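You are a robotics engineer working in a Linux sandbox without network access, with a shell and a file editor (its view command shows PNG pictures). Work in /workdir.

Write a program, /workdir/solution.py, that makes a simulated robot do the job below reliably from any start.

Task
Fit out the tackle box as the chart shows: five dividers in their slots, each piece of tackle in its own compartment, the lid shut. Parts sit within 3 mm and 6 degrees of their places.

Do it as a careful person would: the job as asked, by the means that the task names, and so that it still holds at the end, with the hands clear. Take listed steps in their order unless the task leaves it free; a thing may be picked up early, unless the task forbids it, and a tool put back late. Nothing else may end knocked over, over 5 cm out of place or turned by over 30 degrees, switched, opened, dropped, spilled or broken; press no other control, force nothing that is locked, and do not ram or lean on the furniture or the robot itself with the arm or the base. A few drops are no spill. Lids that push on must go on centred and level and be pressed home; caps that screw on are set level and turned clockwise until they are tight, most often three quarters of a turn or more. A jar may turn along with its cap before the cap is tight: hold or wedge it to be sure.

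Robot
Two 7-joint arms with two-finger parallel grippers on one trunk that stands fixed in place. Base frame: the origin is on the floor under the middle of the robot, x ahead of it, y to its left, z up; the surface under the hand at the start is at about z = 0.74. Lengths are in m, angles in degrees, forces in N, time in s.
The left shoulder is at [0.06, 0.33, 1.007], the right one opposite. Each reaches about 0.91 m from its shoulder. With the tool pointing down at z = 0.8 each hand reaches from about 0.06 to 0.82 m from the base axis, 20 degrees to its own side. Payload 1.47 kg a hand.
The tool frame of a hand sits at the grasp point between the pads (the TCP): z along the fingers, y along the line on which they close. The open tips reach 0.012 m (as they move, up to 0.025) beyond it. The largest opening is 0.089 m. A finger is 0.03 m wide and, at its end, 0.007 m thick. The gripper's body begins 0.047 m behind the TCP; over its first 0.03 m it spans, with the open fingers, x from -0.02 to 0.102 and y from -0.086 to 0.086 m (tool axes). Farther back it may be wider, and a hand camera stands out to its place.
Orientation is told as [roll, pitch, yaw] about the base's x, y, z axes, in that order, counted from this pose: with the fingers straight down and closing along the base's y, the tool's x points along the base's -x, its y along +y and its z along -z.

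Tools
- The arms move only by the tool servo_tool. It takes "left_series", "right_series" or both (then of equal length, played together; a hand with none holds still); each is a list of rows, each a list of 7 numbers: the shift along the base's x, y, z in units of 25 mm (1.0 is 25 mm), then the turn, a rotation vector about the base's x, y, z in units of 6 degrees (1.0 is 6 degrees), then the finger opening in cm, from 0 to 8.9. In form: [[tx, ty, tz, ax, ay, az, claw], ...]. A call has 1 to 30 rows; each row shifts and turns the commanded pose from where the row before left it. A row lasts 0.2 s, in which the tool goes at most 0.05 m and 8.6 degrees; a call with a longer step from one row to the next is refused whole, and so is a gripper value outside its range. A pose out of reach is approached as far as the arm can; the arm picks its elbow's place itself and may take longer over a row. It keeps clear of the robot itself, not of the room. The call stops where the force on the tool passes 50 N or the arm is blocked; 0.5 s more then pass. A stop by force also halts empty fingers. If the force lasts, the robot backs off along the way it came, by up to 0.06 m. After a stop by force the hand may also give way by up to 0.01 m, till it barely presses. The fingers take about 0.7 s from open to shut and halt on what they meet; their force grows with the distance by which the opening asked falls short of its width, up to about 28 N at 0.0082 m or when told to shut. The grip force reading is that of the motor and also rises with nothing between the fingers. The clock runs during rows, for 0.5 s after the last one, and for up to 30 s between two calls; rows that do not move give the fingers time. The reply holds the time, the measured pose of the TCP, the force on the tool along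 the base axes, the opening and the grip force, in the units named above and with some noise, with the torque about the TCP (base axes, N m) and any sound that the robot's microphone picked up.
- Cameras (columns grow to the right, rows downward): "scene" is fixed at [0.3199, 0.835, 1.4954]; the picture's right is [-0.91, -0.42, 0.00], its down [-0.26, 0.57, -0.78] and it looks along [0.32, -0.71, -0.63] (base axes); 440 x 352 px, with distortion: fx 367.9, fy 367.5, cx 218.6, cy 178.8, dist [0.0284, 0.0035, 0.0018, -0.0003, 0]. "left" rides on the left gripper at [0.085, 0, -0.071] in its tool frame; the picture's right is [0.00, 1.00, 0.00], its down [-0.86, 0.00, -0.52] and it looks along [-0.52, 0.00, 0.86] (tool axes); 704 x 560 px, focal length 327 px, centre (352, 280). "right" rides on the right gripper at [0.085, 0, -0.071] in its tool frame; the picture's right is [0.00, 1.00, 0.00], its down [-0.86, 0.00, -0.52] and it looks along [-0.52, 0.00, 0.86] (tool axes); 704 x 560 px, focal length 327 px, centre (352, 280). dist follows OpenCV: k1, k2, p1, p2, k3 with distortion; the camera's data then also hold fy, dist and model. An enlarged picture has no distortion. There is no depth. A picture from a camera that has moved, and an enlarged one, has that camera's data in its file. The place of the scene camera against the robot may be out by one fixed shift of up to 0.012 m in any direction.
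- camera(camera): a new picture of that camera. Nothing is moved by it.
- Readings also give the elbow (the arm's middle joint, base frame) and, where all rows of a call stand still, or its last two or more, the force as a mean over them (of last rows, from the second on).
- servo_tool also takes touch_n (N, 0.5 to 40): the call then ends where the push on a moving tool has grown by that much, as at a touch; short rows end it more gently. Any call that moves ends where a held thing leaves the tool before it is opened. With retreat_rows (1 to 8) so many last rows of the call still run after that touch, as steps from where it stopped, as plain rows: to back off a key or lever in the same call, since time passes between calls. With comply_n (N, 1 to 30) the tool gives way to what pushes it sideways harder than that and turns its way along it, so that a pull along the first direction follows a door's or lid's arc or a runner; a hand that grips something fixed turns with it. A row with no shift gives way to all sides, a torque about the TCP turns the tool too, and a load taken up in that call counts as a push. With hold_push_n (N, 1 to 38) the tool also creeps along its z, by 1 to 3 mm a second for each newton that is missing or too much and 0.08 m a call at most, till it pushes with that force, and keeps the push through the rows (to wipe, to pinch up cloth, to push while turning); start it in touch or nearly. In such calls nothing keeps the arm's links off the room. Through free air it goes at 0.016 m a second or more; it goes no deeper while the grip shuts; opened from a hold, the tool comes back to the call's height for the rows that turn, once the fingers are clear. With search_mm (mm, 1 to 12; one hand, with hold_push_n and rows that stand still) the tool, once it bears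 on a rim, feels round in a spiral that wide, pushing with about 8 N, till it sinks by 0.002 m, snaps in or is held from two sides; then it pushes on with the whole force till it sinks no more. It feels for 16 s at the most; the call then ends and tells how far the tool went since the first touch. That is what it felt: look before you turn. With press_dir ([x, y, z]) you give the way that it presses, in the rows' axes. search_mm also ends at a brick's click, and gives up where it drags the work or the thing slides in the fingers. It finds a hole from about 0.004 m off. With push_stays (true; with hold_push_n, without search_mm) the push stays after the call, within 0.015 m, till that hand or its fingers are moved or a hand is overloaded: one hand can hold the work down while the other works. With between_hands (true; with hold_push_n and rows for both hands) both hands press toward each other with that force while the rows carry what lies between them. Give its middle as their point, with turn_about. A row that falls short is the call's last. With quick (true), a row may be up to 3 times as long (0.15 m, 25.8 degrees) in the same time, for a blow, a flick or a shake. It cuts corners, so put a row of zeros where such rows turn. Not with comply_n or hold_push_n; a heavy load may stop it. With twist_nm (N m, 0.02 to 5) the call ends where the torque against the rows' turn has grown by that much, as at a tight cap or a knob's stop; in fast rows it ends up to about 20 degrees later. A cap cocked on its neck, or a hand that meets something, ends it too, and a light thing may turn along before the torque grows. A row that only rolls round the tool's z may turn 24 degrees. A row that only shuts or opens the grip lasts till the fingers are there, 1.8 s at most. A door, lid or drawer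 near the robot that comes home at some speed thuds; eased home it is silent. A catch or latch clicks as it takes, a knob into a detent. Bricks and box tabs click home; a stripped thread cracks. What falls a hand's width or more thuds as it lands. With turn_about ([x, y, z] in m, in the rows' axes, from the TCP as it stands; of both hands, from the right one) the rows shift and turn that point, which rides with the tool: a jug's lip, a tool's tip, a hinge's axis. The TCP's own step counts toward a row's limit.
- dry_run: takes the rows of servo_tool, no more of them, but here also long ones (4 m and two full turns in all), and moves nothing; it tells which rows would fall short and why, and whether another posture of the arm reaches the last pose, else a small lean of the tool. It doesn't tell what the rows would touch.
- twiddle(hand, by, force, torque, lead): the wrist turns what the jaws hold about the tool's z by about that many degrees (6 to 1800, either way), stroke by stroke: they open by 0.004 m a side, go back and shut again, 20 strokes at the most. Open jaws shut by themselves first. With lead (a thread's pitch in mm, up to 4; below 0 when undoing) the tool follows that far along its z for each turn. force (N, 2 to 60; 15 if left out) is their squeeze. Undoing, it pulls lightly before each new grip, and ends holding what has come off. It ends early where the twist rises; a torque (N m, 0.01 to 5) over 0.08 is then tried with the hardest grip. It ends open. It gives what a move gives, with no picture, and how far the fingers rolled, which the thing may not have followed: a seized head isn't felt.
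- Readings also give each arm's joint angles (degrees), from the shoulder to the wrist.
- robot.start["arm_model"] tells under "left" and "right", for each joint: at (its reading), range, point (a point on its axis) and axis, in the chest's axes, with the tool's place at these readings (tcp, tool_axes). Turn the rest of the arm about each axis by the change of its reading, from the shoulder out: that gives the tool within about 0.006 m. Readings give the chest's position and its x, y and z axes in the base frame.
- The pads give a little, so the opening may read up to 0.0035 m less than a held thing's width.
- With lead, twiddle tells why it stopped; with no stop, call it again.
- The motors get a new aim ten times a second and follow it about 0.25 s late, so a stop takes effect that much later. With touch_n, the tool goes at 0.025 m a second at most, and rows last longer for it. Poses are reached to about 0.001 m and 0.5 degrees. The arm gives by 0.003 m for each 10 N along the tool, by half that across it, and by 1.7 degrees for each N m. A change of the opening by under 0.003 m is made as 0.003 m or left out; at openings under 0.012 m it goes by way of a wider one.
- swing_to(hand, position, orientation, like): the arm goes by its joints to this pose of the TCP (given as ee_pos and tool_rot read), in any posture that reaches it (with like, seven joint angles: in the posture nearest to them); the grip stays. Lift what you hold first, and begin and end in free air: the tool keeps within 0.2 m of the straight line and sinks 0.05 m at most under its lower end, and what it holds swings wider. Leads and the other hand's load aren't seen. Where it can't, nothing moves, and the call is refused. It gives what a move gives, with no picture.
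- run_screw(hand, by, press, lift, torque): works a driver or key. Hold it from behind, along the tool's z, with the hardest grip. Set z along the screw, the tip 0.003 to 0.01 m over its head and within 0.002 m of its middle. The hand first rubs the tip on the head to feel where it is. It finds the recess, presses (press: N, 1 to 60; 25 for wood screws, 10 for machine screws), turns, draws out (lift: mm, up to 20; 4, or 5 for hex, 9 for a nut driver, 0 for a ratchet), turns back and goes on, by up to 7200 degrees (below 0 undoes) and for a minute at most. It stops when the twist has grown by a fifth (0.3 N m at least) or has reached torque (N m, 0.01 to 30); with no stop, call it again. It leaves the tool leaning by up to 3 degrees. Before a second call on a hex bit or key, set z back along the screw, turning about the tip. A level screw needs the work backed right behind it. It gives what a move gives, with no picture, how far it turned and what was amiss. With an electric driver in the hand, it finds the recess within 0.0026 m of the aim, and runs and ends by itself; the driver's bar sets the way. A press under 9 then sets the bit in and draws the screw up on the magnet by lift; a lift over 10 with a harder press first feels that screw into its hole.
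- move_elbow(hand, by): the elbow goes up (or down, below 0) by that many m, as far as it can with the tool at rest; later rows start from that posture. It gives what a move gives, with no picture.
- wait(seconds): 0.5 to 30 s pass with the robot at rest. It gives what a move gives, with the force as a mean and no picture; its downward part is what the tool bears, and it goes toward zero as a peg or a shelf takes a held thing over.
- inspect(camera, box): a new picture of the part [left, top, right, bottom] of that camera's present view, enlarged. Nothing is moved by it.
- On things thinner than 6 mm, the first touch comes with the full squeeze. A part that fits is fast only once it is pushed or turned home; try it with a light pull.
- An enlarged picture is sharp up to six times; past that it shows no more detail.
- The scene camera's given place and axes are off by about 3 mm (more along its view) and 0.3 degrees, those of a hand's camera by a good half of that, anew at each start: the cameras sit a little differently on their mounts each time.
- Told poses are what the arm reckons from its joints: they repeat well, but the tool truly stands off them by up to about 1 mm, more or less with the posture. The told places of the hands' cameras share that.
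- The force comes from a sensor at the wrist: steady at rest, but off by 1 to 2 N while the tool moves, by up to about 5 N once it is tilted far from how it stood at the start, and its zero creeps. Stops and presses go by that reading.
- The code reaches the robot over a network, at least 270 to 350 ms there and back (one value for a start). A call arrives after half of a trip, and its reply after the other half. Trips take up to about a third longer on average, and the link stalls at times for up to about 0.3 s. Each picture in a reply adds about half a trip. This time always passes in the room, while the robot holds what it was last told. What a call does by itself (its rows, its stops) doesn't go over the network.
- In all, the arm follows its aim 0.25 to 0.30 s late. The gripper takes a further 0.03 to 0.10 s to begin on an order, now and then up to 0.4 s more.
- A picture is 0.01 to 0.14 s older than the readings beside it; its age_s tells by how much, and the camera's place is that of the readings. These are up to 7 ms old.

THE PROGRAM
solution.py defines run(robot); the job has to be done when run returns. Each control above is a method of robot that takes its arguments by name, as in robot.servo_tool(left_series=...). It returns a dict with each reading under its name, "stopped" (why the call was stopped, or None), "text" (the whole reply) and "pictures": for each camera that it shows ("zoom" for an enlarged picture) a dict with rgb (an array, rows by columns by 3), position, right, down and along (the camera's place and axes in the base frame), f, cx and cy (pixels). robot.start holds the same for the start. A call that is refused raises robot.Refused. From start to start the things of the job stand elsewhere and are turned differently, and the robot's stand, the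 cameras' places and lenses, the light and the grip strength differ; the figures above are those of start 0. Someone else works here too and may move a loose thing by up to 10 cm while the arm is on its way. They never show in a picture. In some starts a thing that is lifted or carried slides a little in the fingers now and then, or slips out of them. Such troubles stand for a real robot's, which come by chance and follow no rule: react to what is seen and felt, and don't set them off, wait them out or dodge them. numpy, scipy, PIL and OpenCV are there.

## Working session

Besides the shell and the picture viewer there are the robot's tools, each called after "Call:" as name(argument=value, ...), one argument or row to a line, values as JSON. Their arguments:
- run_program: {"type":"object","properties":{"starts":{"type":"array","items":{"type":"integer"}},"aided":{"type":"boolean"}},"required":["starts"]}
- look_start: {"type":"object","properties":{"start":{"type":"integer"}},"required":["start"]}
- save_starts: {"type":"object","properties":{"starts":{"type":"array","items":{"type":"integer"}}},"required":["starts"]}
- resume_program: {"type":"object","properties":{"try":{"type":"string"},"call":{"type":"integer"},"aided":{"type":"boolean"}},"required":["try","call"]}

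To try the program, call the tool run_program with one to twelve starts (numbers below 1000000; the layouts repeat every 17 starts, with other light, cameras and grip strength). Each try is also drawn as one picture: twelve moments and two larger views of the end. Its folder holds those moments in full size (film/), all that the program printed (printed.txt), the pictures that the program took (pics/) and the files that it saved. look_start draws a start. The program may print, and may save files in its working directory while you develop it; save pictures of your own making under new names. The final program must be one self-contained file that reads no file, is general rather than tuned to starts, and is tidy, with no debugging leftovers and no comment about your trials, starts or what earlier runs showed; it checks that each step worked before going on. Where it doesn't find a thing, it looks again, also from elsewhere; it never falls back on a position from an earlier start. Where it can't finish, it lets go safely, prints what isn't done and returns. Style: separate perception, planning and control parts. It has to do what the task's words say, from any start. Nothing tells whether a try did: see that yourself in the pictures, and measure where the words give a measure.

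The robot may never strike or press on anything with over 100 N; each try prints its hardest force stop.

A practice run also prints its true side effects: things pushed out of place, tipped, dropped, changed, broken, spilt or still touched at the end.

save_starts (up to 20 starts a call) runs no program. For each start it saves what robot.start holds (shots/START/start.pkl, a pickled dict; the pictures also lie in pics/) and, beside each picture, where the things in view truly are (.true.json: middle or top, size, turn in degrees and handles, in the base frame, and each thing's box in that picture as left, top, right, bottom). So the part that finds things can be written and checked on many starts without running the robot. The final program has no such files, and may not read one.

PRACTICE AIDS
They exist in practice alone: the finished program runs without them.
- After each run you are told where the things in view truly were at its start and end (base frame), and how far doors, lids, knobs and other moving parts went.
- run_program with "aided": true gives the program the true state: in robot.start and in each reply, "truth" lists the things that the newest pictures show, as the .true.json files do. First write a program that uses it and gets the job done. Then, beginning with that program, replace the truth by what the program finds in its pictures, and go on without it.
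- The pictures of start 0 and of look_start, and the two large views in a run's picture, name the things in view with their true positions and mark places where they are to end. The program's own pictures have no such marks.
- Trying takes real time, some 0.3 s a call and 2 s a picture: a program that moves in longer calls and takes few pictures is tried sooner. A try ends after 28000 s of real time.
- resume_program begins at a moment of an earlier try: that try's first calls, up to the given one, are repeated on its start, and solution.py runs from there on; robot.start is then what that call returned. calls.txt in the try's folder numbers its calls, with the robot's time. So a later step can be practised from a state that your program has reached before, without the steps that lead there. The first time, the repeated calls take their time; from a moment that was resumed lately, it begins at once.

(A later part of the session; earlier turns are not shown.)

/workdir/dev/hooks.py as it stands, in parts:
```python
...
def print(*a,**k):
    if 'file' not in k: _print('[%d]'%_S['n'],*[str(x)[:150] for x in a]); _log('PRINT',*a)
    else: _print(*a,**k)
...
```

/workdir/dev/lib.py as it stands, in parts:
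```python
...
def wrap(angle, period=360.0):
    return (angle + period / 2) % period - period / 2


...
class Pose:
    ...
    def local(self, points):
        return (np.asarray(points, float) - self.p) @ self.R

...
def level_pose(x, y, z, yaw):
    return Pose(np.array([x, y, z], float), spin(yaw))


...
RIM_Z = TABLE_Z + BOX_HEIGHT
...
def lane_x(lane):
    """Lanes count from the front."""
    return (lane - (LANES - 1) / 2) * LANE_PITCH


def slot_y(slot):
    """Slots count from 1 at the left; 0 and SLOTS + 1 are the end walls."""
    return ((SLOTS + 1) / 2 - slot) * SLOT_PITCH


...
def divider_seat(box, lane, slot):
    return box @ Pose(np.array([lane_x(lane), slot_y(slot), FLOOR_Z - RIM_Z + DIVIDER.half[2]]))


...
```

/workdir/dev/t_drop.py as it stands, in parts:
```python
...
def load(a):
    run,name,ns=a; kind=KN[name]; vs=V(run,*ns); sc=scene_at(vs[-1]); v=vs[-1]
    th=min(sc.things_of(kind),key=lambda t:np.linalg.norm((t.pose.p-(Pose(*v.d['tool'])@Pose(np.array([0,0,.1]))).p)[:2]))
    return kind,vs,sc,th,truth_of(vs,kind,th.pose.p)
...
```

View /workdir/runs/037_start114/film.png

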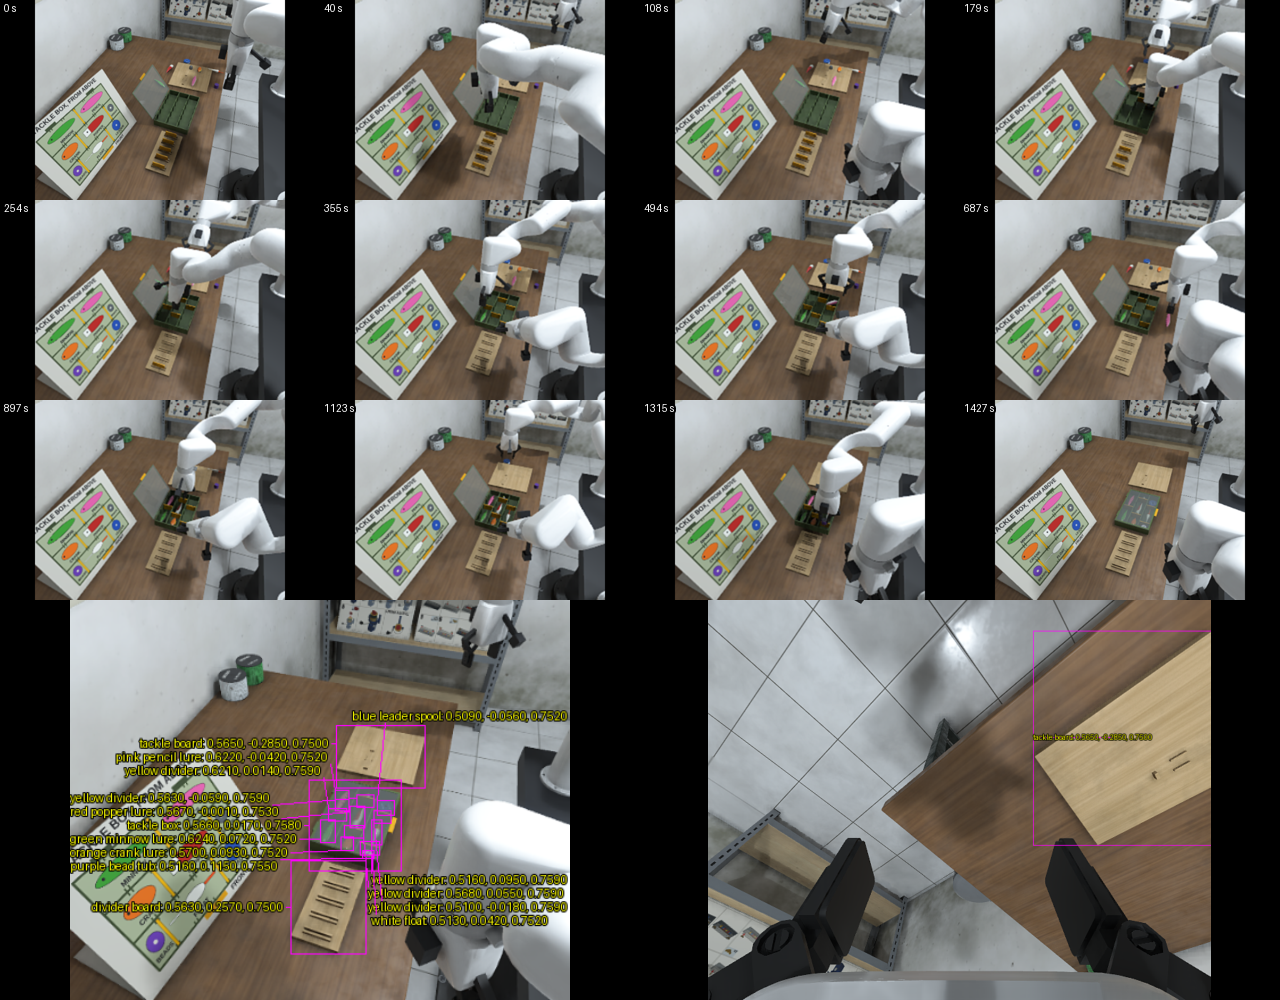

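```bash
cd /workdir && cat > dev/meas.py <<'EOF'
"""lines: start | box x y yaw | 5 dividers x y yaw | name x y yaw ...  (mm)"""
import sys; sys.path.insert(0,'/workdir/dev')
from lib import *
SL=[(0,1),(1,2),(2,3),(0,4),(1,5)]
CELL=dict(mi=(2,0,3),pe=(2,3,6),cr=(1,0,2),po=(1,2,5),si=(1,5,6),tu=(0,0,1),fl=(0,1,4),sp=(0,4,6))
for l in sys.stdin:
    if not l.strip(): continue
    s,b,d,t=l.split('|'); b=[float(x) for x in b.split()]; box=level_pose(b[0]/1000,b[1]/1000,RIM_Z,b[2]+90)
    d=np.array(d.split(),float).reshape(-1,3); errs=[];got=set()
    for x,y,yaw in d:
        e,sl=min((np.linalg.norm(divider_seat(box,*sl).p[:2]*1000-[x,y]),sl) for sl in SL); got.add(sl); errs.append((e,abs(wrap(yaw-b[2],180))))
    out=[]
    for w in t.split(','):
        w=w.split(); lane,a,c=CELL[w[0]]; o=box.local([float(w[1])/1000,float(w[2])/1000,0])[:2]*1000-[lane_x(lane)*1000,(slot_y(a)+slot_y(c))*500]
        out.append('%s %.0f,%.0f'%(w[0],*o)+(' y%.0f'%wrap(float(w[3])-b[2]) if len(w)>3 else ''))
    print(s,'slots',len(got),'div max %.1fmm %.0fdeg |'%tuple(np.max(errs,0)),' | '.join(out))
EOF
python3 dev/meas.py <<'EOF'
102|626 5 -93|576 83 -93 628 43 -93 680 2 87 570 -29 -93 621 -70 87|mi 684 61 -95,pe 678 -53 -94,cr 630 80 -96,po 625 -11 -93,tu 576 102,fl 573 23 -93,sp 567 -69
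104|514 12 -85|453 82 -85 510 50 -85 568 17 96 464 -30 -85 521 -63 -85|mi 562 76 -84,pe 573 -40 -85,cr 507 86 -92,po 515 -6 -85,tu 450 102,fl 458 26 -85,sp 466 -68
106|533 55 -86|474 127 -86 531 93 -86 587 59 94 482 14 -86 538 -20 -86|mi 584 119 -89,pe 591 5 -86,cr 527 133 -84,po 535 36 -87,tu 472 145,fl 478 71 -87,sp 484 -25
107|484 30 -88|427 104 -88 483 68 -88 538 32 92 431 -10 -88 487 -45 -88|mi 535 90 -88,pe 542 -25 -88,cr 481 105 -84,po 484 10 -89,tu 425 123,fl 429 47 -88,sp 431 -49
108|616 -33 -103|580 52 -103 625 4 -102 669 -45 77 556 -58 -103 600 -107 -103|mi 682 12 -101,pe 656 -100 -102,cr 634 45 -103,po 611 -51 -101,si 595 -127,tu 584 71,fl 567 -3 -103,sp 547 -96
109|530 -85 -88|473 -12 -88 529 -48 -88 584 -83 92 477 -125 -88 532 -161 -88|mi 581 -26 -87,pe 587 -140 -88,cr 527 -11 -90,po 530 -102 -86,tu 471 7,fl 474 -69 -88,sp 479 -164
114|566 17 -93|516 95 -93 568 55 -93 621 14 88 510 -18 -93 563 -59 -93|mi 624 72 -94,pe 622 -42 -96,cr 570 93 -94,po 567 -1 -95,tu 516 115,fl 513 42 -91,sp 509 -56
115|633 72 -98|590 154 -99 638 109 -99 686 64 82 574 42 -98 622 -3 -99|mi 696 124 -99,pe 680 9 -98,cr 645 146 -99,po 631 54 -100,tu 594 173,fl 583 99 -97,sp 569 4
EOF
for s in 102 104 106 107 108 109 115; do echo == $s; grep -h "OFF" runs/037_start$s/log.txt | sed 's/.*inspect True //; s/ at .* OFF/ OFF/; s/\[.*//' | tr '\n' ';'; echo; done
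```

```text
102 slots 5 div max 1.1mm 0deg | mi 1,2 y-2 | pe 1,1 y-1 | cr 0,-0 y-3 | po -0,3 y0 | tu -1,0 | fl 0,-4 y0 | sp -1,-2
104 slots 5 div max 0.9mm 1deg | mi -1,3 y1 | pe 0,-0 y0 | cr -1,-1 y-7 | po -1,1 y0 | tu -2,1 | fl -1,-0 y0 | sp -1,-0
106 slots 5 div max 0.8mm 0deg | mi 1,4 y-3 | pe 0,3 y0 | cr -1,3 y2 | po 1,-0 y-1 | tu -1,-0 | fl 0,1 y-1 | sp -0,-1
107 slots 5 div max 0.7mm 0deg | mi -1,2 y0 | pe 2,-0 y0 | cr -0,-0 y4 | po -1,-1 y-1 | tu -2,1 | fl -0,0 y0 | sp -2,-2
108 slots 5 div max 1.2mm 1deg | mi 0,2 y2 | pe 0,0 y1 | cr -0,5 y0 | po -1,0 y2 | si 1,-2 | tu -1,-0 | fl -0,-1 y0 | sp 1,-2
109 slots 5 div max 1.0mm 0deg | mi -1,1 y1 | pe 1,-0 y0 | cr -0,-1 y-2 | po -1,2 y2 | tu -2,-0 | fl -1,-1 y0 | sp 0,-2
114 slots 5 div max 1.2mm 1deg | mi 1,1 y-1 | pe 5,1 y-3 | cr 0,1 y-1 | po 2,1 y-2 | tu -1,1 | fl -0,3 y2 | sp 1,-1
115 slots 5 div max 0.7mm 1deg | mi 1,4 y-1 | pe 1,1 y0 | cr 2,-0 y-1 | po 1,1 y-2 | tu 1,0 | fl 1,1 y1 | sp 0,-1
== 102
minnow m0.73 OFF 1,1 y-3 ;pencil m0.83 OFF 2,3 y-2 ;crank m0.84 OFF -1,-1 y-2 ;popper m0.91 OFF 1,1 y-1 ;sinker m0.61 OFF -3,4 y-1 ;bead tub m0.82 OFF -2,-2 y-5 ;float m0.75 OFF -1,-6 y-1 ;float m0.79 OFF -1,-5 y0 ;leader spool m0.85 OFF -0,0 y-88 ;
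== 104
minnow m0.87 OFF 1,1 y1 ;pencil m0.86 OFF 1,0 y-1 ;crank m0.82 OFF 0,-3 y-6 ;popper m0.92 OFF -1,-3 y0 ;sinker m0.71 OFF 0,1 y-1 ;bead tub m0.79 OFF -0,1 y0 ;float m0.78 OFF -1,-3 y-0 ;leader spool m0.86 OFF 0,1 y-96 ;
== 106
minnow m0.84 OFF 1,0 y-2 ;pencil m0.88 OFF -1,3 y0 ;crank m0.82 OFF -1,1 y4 ;popper m0.80 OFF -0,-4 y1 ;sinker m0.64 OFF -2,5 y-4 ;float m0.82 OFF 0,-0 y-1 ;leader spool m0.86 OFF 1,-1 y-94 ;bead tub m0.85 OFF -0,0 y-2 ;
== 107
minnow m0.85 OFF 0,-0 y1 ;pencil m0.84 OFF 3,2 y-1 ;crank m0.83 OFF -0,-2 y6 ;popper m0.88 OFF -1,-1 y-1 ;sinker m0.63 OFF -3,7 y-1 ;bead tub m0.79 OFF -1,1 y1 ;float m0.78 OFF -0,-3 y-1 ;leader spool m0.83 OFF -0,0 y-91 ;sinker m0.71 OFF -0,2 y-150 ;
== 108
pencil m0.79 OFF 1,5 y-1 ;pencil m0.76 OFF 0,2 y-1 ;crank m0.79 OFF -0,2 y3 ;sinker m0.69 OFF -3,0 y0 ;float m0.73 OFF 0,-4 y1 ;leader spool m0.87 OFF -0,1 y-80 ;minnow m0.87 OFF 1,0 y2 ;popper m0.86 OFF 1,-4 y1 ;bead tub m0.79 OFF 1,1 y-1 ;
== 109
minnow m0.90 OFF -1,-2 y1 ;pencil m0.87 OFF -1,1 y0 ;crank m0.81 OFF 1,-3 y-0 ;popper m0.87 OFF -2,-1 y2 ;sinker m0.61 OFF -2,1 y-2 ;bead tub m0.81 OFF -0,0 y-2 ;float m0.77 OFF -2,-3 y2 ;leader spool m0.86 OFF 0,1 y-89 ;
== 115
minnow m0.75 OFF 4,3 y-0 ;pencil m0.80 OFF 2,4 y-0 ;crank m0.88 OFF -3,-2 y7 ;crank m0.85 OFF 0,-0 y1 ;popper m0.80 OFF 0,-3 y-3 ;sinker m0.75 OFF 1,1 y-2 ;bead tub m0.83 OFF -1,-0 y2 ;float m0.77 OFF -0,-1 y1 ;leader spool m0.89 OFF 2,-1 y-82 ;
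```

```bash
cd /workdir && cat src/k_scene.py
```

```text
@dataclass
class Scene:
    """What is known of the table at present. It is stale once something is found to have been moved."""
    box: Pose = None
    lid: float = LID_OPEN
    chart: Chart = None
    board: Pose = None
    rack: Pose = None
    things: list = field(default_factory=list)
    seated: set = field(default_factory=set)
    bare: dict = field(default_factory=dict)
    stale: bool = False

    def move_box(self, box):
        """Takes a new pose of the box; what lies in it goes along."""
        box = box.at_height(RIM_Z)
        for thing in self.things:
            if self.is_over_box(thing.pose.p):
                thing.pose = box @ self.box.inverse() @ thing.pose
        self.box = box

    def move_rack(self, rack):
        """Takes a new pose of the rack; what stands in it goes along."""
        for thing in filter(self.is_racked, self.things):
            thing.pose = rack @ self.rack.inverse() @ thing.pose
        self.rack = rack

    def things_of(self, kind):
        return [thing for thing in self.things if thing.kind is kind]

    def is_over_box(self, point, margin=0.0):
        return (np.abs(self.box.local(point)[:2]) < BOX_HALF + margin).all()

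    def is_racked(self, thing):
        return thing.kind is DIVIDER and self.rack is not None and any(
            thing.pose.apart(place)[0] < 0.008 and thing.pose.apart(place)[1] < 1 for place in rack_places(self.rack))

    def is_seated(self, thing):
        return thing.kind is DIVIDER and any(thing.pose.apart(divider_seat(self.box, *slot))[0] < 0.012
                                             for slot in self.seated)

    def is_packed(self, kind):
        return any(thing.match > 0 and lies_in(thing, self.box, self.chart.compartments[kind])
                   for thing in self.things_of(kind))

    def levels(self, thing):
        """The heights on which a thing may lie where it is."""
        def over(board, kind, margin):
            points = board.local(thing.pose.apply(thing.kind.rough_skin))
            return (np.abs(points[:, :2]) < kind.half[:2] + margin).all(1)

        if self.is_over_box(thing.pose.p):
            return (FLOOR_Z,) if thing.pose.p[2] < RIM_Z - 0.008 else (FLOOR_Z, RIM_Z)
        edge = -0.008 if thing.kind is DIVIDER else 0.005
        if self.rack is None or over(self.rack, RACK, edge).any():
            return TABLE_Z, BOARD_Z, BOARD_Z + RAIL_HEIGHT
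        if self.board and over(self.board, BOARD, 0.0).all():
            return (BOARD_Z,)
        return (TABLE_Z, BOARD_Z) if self.board is None or over(self.board, BOARD, edge).any() else (TABLE_Z,)

    def spool_rests(self, point):
        """The poses in which the spool can lie with its middle over a point: flat, or leaning on the board's edge."""
        if self.is_over_box(point):
            return [SPOOL.resting(Pose(point), FLOOR_Z)]
        outward = np.ones(3)
        if self.board:
            local = self.board.local(point) * [1, 1, 0]
            outward = self.board.R @ (local - np.clip(local, -BOARD.half, BOARD.half))
        gap = np.linalg.norm(outward)
        leaning = spin(heading(outward)) @ turn([0, np.interp(gap, (0, 0.005, 0.018, 0.022), (38, 33, 19, 17)), 0])
        return [SPOOL.resting(Pose(point, axes), level) for axes, level, can_be in (
            (np.eye(3), BOARD_Z, gap < 0.003), (leaning, TABLE_Z, 0 < gap < 0.025), (np.eye(3), TABLE_Z, gap > 0.019))
            if can_be]

    def room(self, points):
        """How far round each of the points the table is bare."""
        cells = ((points[:, :2] - WORK_AREA[0]) / PLAN_CELL).T
        return np.max([np.zeros(len(points))]
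                      + [ndimage.map_coordinates(plan, cells, order=0) for plan in self.bare.values()], 0)

    def boards(self):
        return (board_blocks(self.board) if self.board else []) + (rack_blocks(self.rack) if self.rack else [])

    def screens(self, thing=None):
        """What may hide a thing from a camera."""
        if self.box is None:
            return []
        blocks = wall_blocks(self.box) + lid_blocks(self.box, self.lid) + ([self.chart.block] if self.chart else [])
        blocks += [Block(divider_seat(self.box, *slot), DIVIDER.half) for slot in self.seated]
        if thing is not None:
            blocks += [Block(other.pose, DIVIDER.half) for other in self.things_of(DIVIDER) if other is not thing]
            top = thing.pose.apply(thing.kind.points)[:, 2].max()
            blocks += [block for block in nearby(self.boards(), thing.pose.p, 0.04)
                       if block.corners()[:, 2].max() > min(top, BOARD_Z + RAIL_HEIGHT - 0.0005)]
        return blocks

    def obstacles(self, apart_from=None):
        return ([TABLE] + self.screens() + ([floor_block(self.box), *rib_blocks(self.box)] if self.box else [])
                + self.boards() + [thing for thing in self.things if thing is not apart_from])


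def lies_in(thing, box, cell):
    """Whether a thing lies down in a compartment."""
    points = box.local(thing.pose.apply(thing.kind.points)) - cell.middle
    return (np.abs(points[:, :2]) < cell.half + 0.005).all() and points[:, 2].max() < -0.001


def faces_right(thing, box, cell):
    """Whether a thing is turned roughly as the chart shows it."""
    if thing.kind.form == "long":
        return abs(wrap(thing.pose.yaw - box.yaw - 90 * cell.head)) < 45
    return thing.kind is not TUB or thing.pose.R[2, 2] > 0.7


def neat_pose(thing, box, cell):
    """The thing's pose, slid to the middle of a compartment and turned along its lane."""
    pose = thing.pose.shifted((box.apply(cell.middle) - thing.pose.p) * [1, 1, 0])
    return pose.turned(UP * wrap(box.yaw + 90 - pose.yaw, 180)) if thing.kind.form == "long" else pose


# ---- Ways and viewpoints ---------------------------------------------------------------------------------------------

def plan_route(reach, start, yaw, goal, gap, obstacles, load):
    """Poses to pass through to a goal, with the hand and its load clear of the obstacles; None if there are none."""
    def room(pose):
        free = hand_clearance(pose, gap, obstacles, 0.02)
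        return free if load is None else clearance(load.points(pose), obstacles, free)

    def routes():
        yield [goal]
        for height, drawn_in in product((0.8, 0.85, 0.9, 0.98), (0.02, 0.1, 0.2)):
            height = max(height, min(start.p[2], goal.p[2]))
            yield [*(reach.within(pose.at_height(max(pose.p[2], height)), drawn_in) for pose in (start, goal)), goal]

    if room(goal) < 0:
        return None
    wanted, best = min(room(start), room(goal)) - 0.003, (0.0, None)
    for route in routes():
        least = np.inf
        for pose in reach.sweep(start, yaw, route, 0.02, 12.0):
            least = min(least, room(pose), 0.02 + reach.spare(pose))
            if least < min(best[0], wanted):
                break
        if least >= wanted:
            return route
        if least > best[0]:
            best = (least, route)
    return best[1]


def camera_pose(position, target, above=8.0):
    """The tool pose that has its camera at a position, looking over a target so that the fingers don't hide it."""
    sight = np.asarray(target) - position
    pitch = angle_between(CAMERA.R[:, 2], UP) - angle_between(sight, -UP) - above
    return Pose(np.array(position, float), tool_pose(position, heading(sight), pitch).R) @ Pose(-CAMERA.p)


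def close_view(reach, point, yaw, obstacles):
    """The cost and the tool pose of the best view of a point from near by, with a yaw near the given one; or None."""
    options = []
    for offset, pitch, roll in product((-15, 0, 15), (0, -15, 15, -30), (0, -15, 15)):
        tool = tool_pose(point, yaw + offset, pitch, roll) @ Pose(np.array([0, 0, -0.1]))
        options.append((reach.strain(tool) + lean_cost(tool.R[2, 2]) + abs(offset) / 10, tool))
    for cost, tool in sorted(options, key=lambda option: option[0]):
        camera = (tool @ CAMERA).p
        if (cost < np.inf and hand_clearance(tool, WIDE_OPEN, obstacles) > 0.02
                and all(block.entry(camera, point - camera) > 0.8 for block in obstacles if isinstance(block, Block))):
            return cost, tool
    return None


def watch_posts(box, sign, bearings):
    """Tool poses at one side of the box, from which the camera sees what is held over it."""
    return [camera_pose(box.apply(spin(-sign * bearing) @ [-0.35, 0, 0.15]), box.p) for bearing in bearings]


# ---- Taking hold and letting go --------------------------------------------------------------------------------------

@dataclass(frozen=True, eq=False)
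class Load:
    """A thing between the fingers: its pose in the tool frame and the opening that it leaves them."""
    kind: Kind
    pose: Pose
    width: float

    @property
    def opening(self):
        """An opening that just frees it."""
        return self.width + (0.008 if self.kind is DIVIDER else 0.0022)

    def slid(self, pose, width):
        """The load at another pose between the fingers, which keep it in their middle."""
        return Load(self.kind, pose.shifted([0, self.pose.p[1] - pose.p[1], 0]), width)

    def points(self, tool):
        return (tool @ self.pose).apply(self.kind.rough_skin)


@dataclass(frozen=True, eq=False)
class Grasp:
    """A tool pose round a thing, the load that it makes, and the opening to come with."""
    tool: Pose
    load: Load
    opening: float

    @property
    def way_in(self):
        return most_downward(self.tool.R[:, 1])


@dataclass(frozen=True, eq=False)
class Rest:
    """A pose in which a thing may be left, from which heights it may be let go, and how far along x it may be off."""
    pose: Pose
    cost: float
    drops: tuple
    leeway: float = 0.0


@dataclass(frozen=True, eq=False)
class Release:
    """Where to let go of a thing for a rest; it is then above that rest by the drop and beside it by the shift."""
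    rest: Rest
    tool: Pose
    drop: float
    shift: np.ndarray


COST_LIMIT = 52.0
BOX_REACH = 0.672  # From a shoulder to the middle of a box whose back lane and lid the hand can still get at.
GENTLE_DROP, SNUG_DROP = 0.012, 0.0095
TURNING_HOLDS = (Hold(0.0055), Hold(0.0055, 0.009, 0, 1), Hold(0.0055, -0.009, 0, 1))
PLAYS = ((0.0045, 9), (0.007, 5), (0.012, 2), (0.018, 0))  # By how much open fingers clear a thing, and its cost.
PAD = grid(np.linspace(-PAD_HALF, PAD_HALF, 61), [0.0], np.linspace(-0.012, 0, 13))


def most_downward(closing):
    return unit(closing * closing[2] - UP)


def closing_lines(thing):
    """The directions along which the fingers may close on a thing, each with the pose to go by and the holds."""
    kind, pose = thing.kind, thing.pose
    if kind.form == "plate":
        by_edges = tuple(Hold(0.0013, place, 0, 2) for place in (-0.01, 0.01, 0.0))
        lines = [(pose.R[:, 1], kind.holds)] if abs(pose.R[2, 1]) < 0.8 else []
        lines += [(line, by_edges) for line in pose.R.T[::2] if abs(line[2]) < 0.55 and abs(pose.R[2, 1]) > 0.3]
        return [(sign * line, pose, holds) for line, holds in lines for sign in (-1, 1)]
    axis = pose.R[:, 0 if kind.form == "long" else 2]
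    upright = abs(axis[2]) > 0.7
    level = unit(cross(axis, [0, 1, 0] if upright else UP))
    lines = [turn(axis * angle) @ level for angle in range(0, 360, 15 if upright else 10)]
    if kind.form == "long":
        return [(line, pose, kind.holds) for line in lines if abs(line[2]) < 0.55]
    stands = axis[2] > 0.7 or (upright and kind is SPOOL)

    def rolled(line):
        return Pose(pose.p, np.column_stack([cross(line, axis), line, axis]))

    by_ends = [(sign * axis, rolled(level), (Hold(0.004, 0, 0, 3),)) for sign in (-1, 1) if abs(axis[2]) < 0.4]
    return by_ends + [(line, rolled(line), kind.holds if stands else TURNING_HOLDS)
                      for line in lines if abs(line[2]) < 0.55]


def tips_at(pose, axes, hold):
    """The tool's axes at the middle between the finger tips, placed for a hold on a thing."""
    line, pad = axes[:, 1], PAD @ axes.T
    along, down = min(pose.R.T, key=lambda axis: abs(axis[2]) + 5 * abs(axis @ line)), most_downward(line)
    if hold.side:
        corner = PAD_HALF * axes[:, 0] * -np.sign(hold.side * along @ axes[:, 0])
        return Pose(pose.p + hold.place * along - corner + hold.bite / (axes[:, 2] @ down) * axes[:, 2], axes)
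    depth = pad @ down
    chord = (pad @ along)[depth > depth.max() - 0.003]
    middle = (chord.max() + chord.min()) / 2
    return Pose(pose.p + (hold.place - middle) * along + (hold.bite - depth.max()) * down, axes)


def grasp_at(kind, pose, tips, hold, obstacles):
    """The cost of the best grasp with the finger tips about as given, and that grasp; None where there's no room."""
    skin, down = tips.local(pose.apply(kind.skin)), most_downward(tips.R[:, 1])
    between = skin[(np.abs(skin[:, 0]) <= PAD_HALF) & (skin[:, 2] <= 0), 1]
    if len(between) < 4:
        return None
    width, thin = np.ptp(between), kind is DIVIDER and hold not in kind.holds
    asides = (0,) if hold.side or thin else (0, -0.004, 0.004, -0.008, 0.008)
    shorts = (0, 0.0015, 0.003)[:2 if hold.side else 3] if hold.bite > 0.005 and kind is not SINKER else (0,)
    near, margin = nearby(obstacles, tips.p, 0.07), 0.0001 if thin else 0.0012

    def has_room(tool, play):
        return all(is_clear(finger_points(tool.shifted(-back * down), width + 1.15 * play), near,
                            margin / 2 if 0 < play < 0.005 else margin) for back in (0, 0.015))

    options = []
    for aside, short in product(asides, shorts):
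        cost = abs(aside) * 300 + short * 1500
        tool = tips.shifted(tips.R @ [aside, 0, -tip_reach(width)] - short * down)
        if all(cost < option[0] for option in options) and has_room(tool, 0.0):
            plays = takewhile(lambda way: has_room(tool, way[0]), PLAYS)
            options += [(cost + extra, play, tool) for play, extra in plays]
    if not options:
        return None
    cost, play, tool = min(options, key=lambda option: option[0])
    room = min(clearance(body_points(tool.shifted(-back * down), gap), obstacles, 0.015)
               for back, gap in ((0, width + play), (0.065, max(width + play, 0.05))))
    grasp = Grasp(tool, Load(kind, tool.inverse() @ pose, width), width + play)
    return (cost + 300 * (0.015 - room), grasp) if room > 0.005 else None


def release_at(reach, load, rest, obstacles, give=0.0):
    """The cost of letting go as near to a rest as the hand has room for, and that release; None where it has none.

    The fingers' margin is less by the give.
    """
    lowest = rest.pose @ load.pose.inverse()
    if reach.strain(lowest.raised(0.04)) == np.inf:
        return None
    near, options = nearby(obstacles, lowest.p, 0.06), []
    margins = ((load.width, 0.0004),) if load.kind in SNUG else ((load.width, 0.001), (load.opening, 0.0005))

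    def fits(tool):
        return (all(is_clear(finger_points(tool.raised(up), gap), near, margin - give)
                    for up, (gap, margin) in product((0, 0.008, 0.016), margins))
                and is_clear(body_points(tool, load.opening), obstacles, 0.004))

    for slide in (0, 0.0015, -0.0015, 0.003, -0.003, 0.0038, 0.005, -0.005, 0.007):
        shift, cost = slide * unit(rest.pose.R[:, 0] * [1, 1, 0] + 1e-9), (slide / 0.002) ** 2
        if abs(slide) > rest.leeway or any(cost >= option[0] for option in options):
            continue
        if fits(lowest.shifted(shift).raised(rest.drops[1])):
            drop = next(drop for drop in (*np.arange(*rest.drops, 0.0015), rest.drops[1])
                        if fits(lowest.shifted(shift).raised(drop)))
            options.append((cost + (drop / 0.004) ** 2, Release(rest, lowest.shifted(shift).raised(drop), drop, shift)))
    if not options:
        return None
    cost, release = min(options, key=lambda option: option[0])
    room = clearance(body_points(release.tool, load.opening), obstacles, 0.01)
    cost += reach.strain(release.tool.raised(0.03)) + 300 * (0.01 - room)
    return (cost, release) if cost < np.inf else None


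def in_order(options, work_out, patience=25):
    """Yields (cost, result), cheap ones first; work_out gives an option's further cost and its result, or None."""
    ready = []
    for number, (cost, *option) in enumerate(sorted(options, key=lambda option: option[0])):
        while ready and (ready[0][0] <= cost or len(ready) >= patience):
            yield heapq.heappop(ready)[::2]
        worked = work_out(*option) if cost < COST_LIMIT else None
        if worked:
            heapq.heappush(ready, (cost + worked[0], number, worked[1]))
    yield from (entry[::2] for entry in sorted(ready))


def plan_releases(reach, load, rests, obstacles):
    """The ways, best first, to leave a load in one of the rests; those that are a tight fit come last."""
    options = [(rest.cost + lean_cost(rest.pose.R[2] @ load.pose.R[2]), rest) for rest in rests]
    for give in (0.0, 0.0005):
        yield from in_order(options, partial(release_at, reach, load, obstacles=obstacles, give=give))


def approaches(reach, thing):
    """The ways to come at a thing: each one's cost, the thing's pose to go by, the finger tips' pose and the hold."""
    pitches = (0, -8, 8, -16, 16, -24, 24, -34, 34, -45, 45, -52, 52)
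    for (line, pose, holds), pitch in product(closing_lines(thing), pitches):
        along = turn(line * pitch) @ most_downward(line)
        for hold in holds:
            tips = tips_at(pose, np.column_stack([cross(line, along), line, along]), hold)
            cost = reach.strain(tips.shifted(0.03 * UP - 0.025 * along)) + lean_cost(along[2]) + 18 * line[2] ** 2
            if cost < COST_LIMIT:
                yield cost + hold.cost, pose, tips, hold


def plan_grasps(reach, thing, obstacles):
    """The easy grasps of a thing by each of its holds, best first, wherever it is to go."""
    ways = sorted(approaches(reach, thing), key=lambda way: way[0])
    options = [way for hold in {way[3] for way in ways} for way in islice((one for one in ways if one[3] == hold), 8)]
    return in_order(options, lambda *approach: grasp_at(thing.kind, *approach, obstacles))


def plan_transfers(reach, thing, rests, obstacles):
    """The pairs of a grasp and a release, best first, that bring a thing to one of the rests."""
    near, options = nearby(obstacles, thing.pose.p, 0.3), []
    ups, rest_costs = np.reshape([rest.pose.R[2] for rest in rests], (-1, 3)), [rest.cost for rest in rests]
    for cost, pose, tips, hold in approaches(reach, thing):
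        costs = cost + lean_cost(ups @ pose.R.T @ tips.R[:, 2]) + rest_costs
        options += [(costs[index], (pose, tips, hold), rests[index]) for index in np.flatnonzero(costs < COST_LIMIT)]

    @lru_cache(maxsize=None)
    def grasp_for(approach):
        return grasp_at(thing.kind, *approach, near)

    def work_out(approach, rest):
        grasp = grasp_for(approach)
        release = grasp and release_at(reach, grasp[1].load, rest, obstacles)
        return release and (grasp[0] + release[0], (grasp[1], release[1]))

    return in_order(options, work_out)


def compartment_rests(box, cell, kind, rough=False):
    """The ways to lie in a compartment as the chart shows it; if rough, any way up and let go from the rim's height."""
    if kind.form == "long":
        turns = [(0.15 * abs(roll) + (pitch / 4) ** 2,
                  spin(90 * cell.head) @ turn([0, kind.pitch + pitch, 0]) @ turn([roll, 0, 0]))
                 for roll, pitch in product((0, -7, 7, -18, 18) if rough else (0, -7, 7), (0, -7, 7))]
    else:
        sides = (0, 180) if kind is SPOOL else range(0, 360, 90) if rough else (0,)
        turns = [(3 * (roll != pitch), spin(yaw) @ turn([roll, pitch, 0]) @ turn([0, side, 0]))
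                 for yaw, side in product(range(0, 360, 90), sides)
                 for roll, pitch in ((0, 0), (7, 0), (-7, 0), (0, 7), (0, -7))]
    leeway = cell.half[1] - kind.half[0] - 0.0015 if kind.form == "long" else 0.0
    drops = (SNUG_DROP if kind in SNUG else 0.0, 0.034 if rough else GENTLE_DROP)
    return [Rest(kind.resting(box @ Pose(cell.middle, axes), FLOOR_Z + 0.0005), cost, drops, leeway)
            for cost, axes in turns]


def slot_rests(box, lane, slot):
    return [Rest(divider_seat(box, lane, slot) @ Pose(R=turn([over, 0, 0]) @ spin(yaw)), 0.0, (0.0, GENTLE_DROP))
            for over, yaw in product((0, 180), (0, 180))]


def table_turns(scene, kind, start, righting):
    """The costs and the orientations, in the box's axes, of the ways in which a thing may be set on the table.

    One move turns a thing over by a quarter at most. When righting, it has to end upright or more so than it starts;
    a squat thing that is left on the edge of its base drops onto that base.
    """
    if kind.form == "long":
        head = 90 * scene.chart.compartments[kind].head
        return [(abs(yaw) / 20 + (pitch / 6) ** 2 + abs(roll) / 6,
                 spin(head + yaw) @ turn([0, kind.pitch + pitch, 0]) @ turn([roll, 0, 0]))
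                for yaw, pitch, roll in product((0, -45, 45, -90, 90, 180), (0, -12, 12), (0, -12, 12))]
    sides = [*range(0, 360, 90), *((-28, -14, 14, 28) if righting and kind in (TUB, SINKER) else ())]
    tilts = [turn([0, side, 0]) @ spin(90 * (kind is DIVIDER)) for side in sides]
    upright = abs if kind in (SPOOL, DIVIDER) else float
    return [(abs(wrap(yaw, 180)) / (45 if abs(tilt[2, 2]) < 0.5 else 180)
             + min(2, 4 * np.sqrt(1 - upright(tilt[2, 2]))) * (1 if abs(tilt[2, 2]) < 0.5 else 3), spin(yaw) @ tilt)
            for tilt, yaw in product(tilts, range(0, 360, 30))
            if not righting or upright(tilt[2, 2]) > min(upright(start.R[2, 2]) + 0.5, 0.85)]


def table_rests(scene, kind, start, apart_from=None, righting=False):
    """Rests on bare parts of the table, preferably in front of the box, where both hands can get at a thing."""
    obstacles, ideal = scene.obstacles(apart_from)[1:], scene.box.apply([-BOX_HALF[0] - 0.045, 0, -BOX_HEIGHT])
    spots = np.pad(grid(*(np.arange(low, high, 0.01) for low, high in WORK_AREA.T)), ((0, 0), (0, 1)))
    spots = spots[scene.room(spots) > 0.03] + TABLE_Z * UP
    costs = (np.linalg.norm(spots - ideal, axis=1) + 0.4 * np.linalg.norm(spots - start.p, axis=1)
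             - 2 * np.minimum(scene.room(spots), 0.055))
    chosen = []
    for spot in spots[np.argsort(costs)]:
        if (len(chosen) < 4 and all(np.linalg.norm(spot - other) > 0.07 for other in chosen)
                and is_clear(spot + UP * np.array([[0.005], [0.06], [0.12]]), obstacles, 0.04)):
            chosen.append(spot)
    rests = [Rest(kind.resting(Pose(spot, scene.box.R @ axes), TABLE_Z), cost + 1.5 * number,
                  (0.0, 0.0 if kind is DIVIDER and abs(axes[2, 1]) < 0.5 else 0.006))
             for (number, spot), (cost, axes) in product(enumerate(chosen), table_turns(scene, kind, start, righting))]
    return [rest for rest in rests for points in [rest.pose.apply(kind.rough_skin)]
            if scene.room(points).min() > 0.015 and is_clear(points, obstacles, 0.02)]
```

View /workdir/start0/pics/000_left.png

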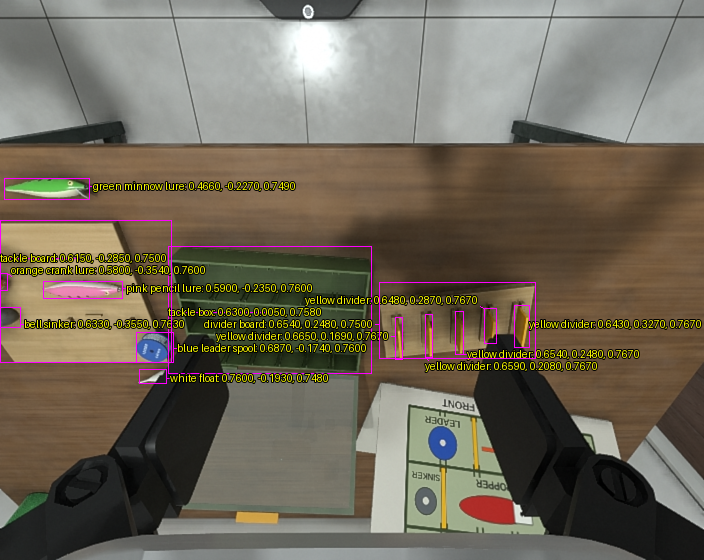

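```bash
cd /workdir && python3 - <<'EOF'
import json,glob
for f in sorted(glob.glob('shots/0/pics/*.true.json'))[:3]:
    d=json.load(open(f)); print(f, type(d))
    L=d if isinstance(d,list) else d.get('things',d)
    for t in L:
        if 'left' in f: print('  ',json.dumps(t)[:330])
EOF
```

```text
shots/0/pics/000_left.true.json <class 'dict'>
   {"name": "tackle box", "centre": [0.63, 0.005, 0.758], "size": [0.232, 0.165, 0.036], "yaw": -94.0, "tilt": 0, "foot_top_z": [0.74, 0.776], "box": [168, 246, 371, 373]}
   {"name": "yellow divider", "centre": [0.643, 0.327, 0.767], "size": [0.003, 0.05, 0.031], "yaw": -82.0, "tilt": 0, "foot_top_z": [0.752, 0.783], "box": [514, 305, 529, 347]}
   {"name": "yellow divider", "centre": [0.648, 0.287, 0.767], "size": [0.003, 0.05, 0.031], "yaw": -82.0, "tilt": 0, "foot_top_z": [0.752, 0.783], "box": [484, 308, 496, 343]}
   {"name": "yellow divider", "centre": [0.654, 0.248, 0.767], "size": [0.003, 0.05, 0.031], "yaw": -82.0, "tilt": 0, "foot_top_z": [0.752, 0.783], "box": [455, 311, 463, 354]}
   {"name": "yellow divider", "centre": [0.659, 0.208, 0.767], "size": [0.003, 0.05, 0.031], "yaw": -82.0, "tilt": 0, "foot_top_z": [0.752, 0.783], "box": [425, 314, 432, 357]}
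   {"name": "yellow divider", "centre": [0.665, 0.169, 0.767], "size": [0.003, 0.05, 0.031], "yaw": -82.0, "tilt": 0, "foot_top_z": [0.752, 0.783], "box": [395, 317, 402, 359]}
   {"name": "green minnow lure", "centre": [0.466, -0.227, 0.749], "size": [0.09, 0.021, 0.016], "yaw": -89.0, "tilt": 134, "foot_top_z": [0.735, 0.764], "box": [4, 178, 89, 199]}
   {"name": "pink pencil lure", "centre": [0.59, -0.235, 0.76], "size": [0.092, 0.021, 0.016], "yaw": -90.0, "tilt": 0, "foot_top_z": [0.752, 0.768], "box": [43, 281, 122, 298]}
   {"name": "orange crank lure", "centre": [0.58, -0.354, 0.76], "size": [0.054, 0.025, 0.016], "yaw": -90.0, "tilt": 0, "foot_top_z": [0.752, 0.768], "box": [0, 273, 7, 290]}
   {"name": "red popper lure", "centre": [0.588, -0.42, 0.748], "size": [0.08, 0.023, 0.016], "yaw": -178.0, "tilt": 0, "foot_top_z": [0.74, 0.756]}
   {"name": "bell sinker", "centre": [0.633, -0.355, 0.763], "size": [0.023, 0.023, 0.023], "yaw": -90.0, "tilt": 0, "foot_top_z": [0.752, 0.775], "box": [0, 307, 20, 327]}
   {"name": "purple bead tub", "centre": [0.515, -0.374, 0.763], "size": [0.026, 0.026, 0.022], "yaw": 89.0, "tilt": 0, "foot_top_z": [0.752, 0.774]}
   {"name": "white float", "centre": [0.76, -0.193, 0.748], "size": [0.1, 0.017, 0.018], "yaw": 115.0, "tilt": 19, "foot_top_z": [0.73, 0.765], "box": [139, 369, 166, 383]}
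   {"name": "blue leader spool", "centre": [0.687, -0.174, 0.76], "size": [0.042, 0.042, 0.016], "yaw": 151.0, "tilt": 0, "foot_top_z": [0.752, 0.768], "box": [136, 332, 173, 362]}
   {"name": "tackle board", "centre": [0.615, -0.285, 0.75], "size": [0.23, 0.22, 0.019], "yaw": -90.0, "tilt": 0, "foot_top_z": [0.74, 0.759], "box": [0, 220, 171, 362]}
   {"name": "divider board", "centre": [0.654, 0.248, 0.75], "size": [0.2, 0.1, 0.02], "yaw": -82.0, "tilt": 0, "foot_top_z": [0.74, 0.76], "box": [379, 282, 535, 358]}
shots/0/pics/000_right.true.json <class 'dict'>
shots/0/pics/000_scene.true.json <class 'dict'>
```

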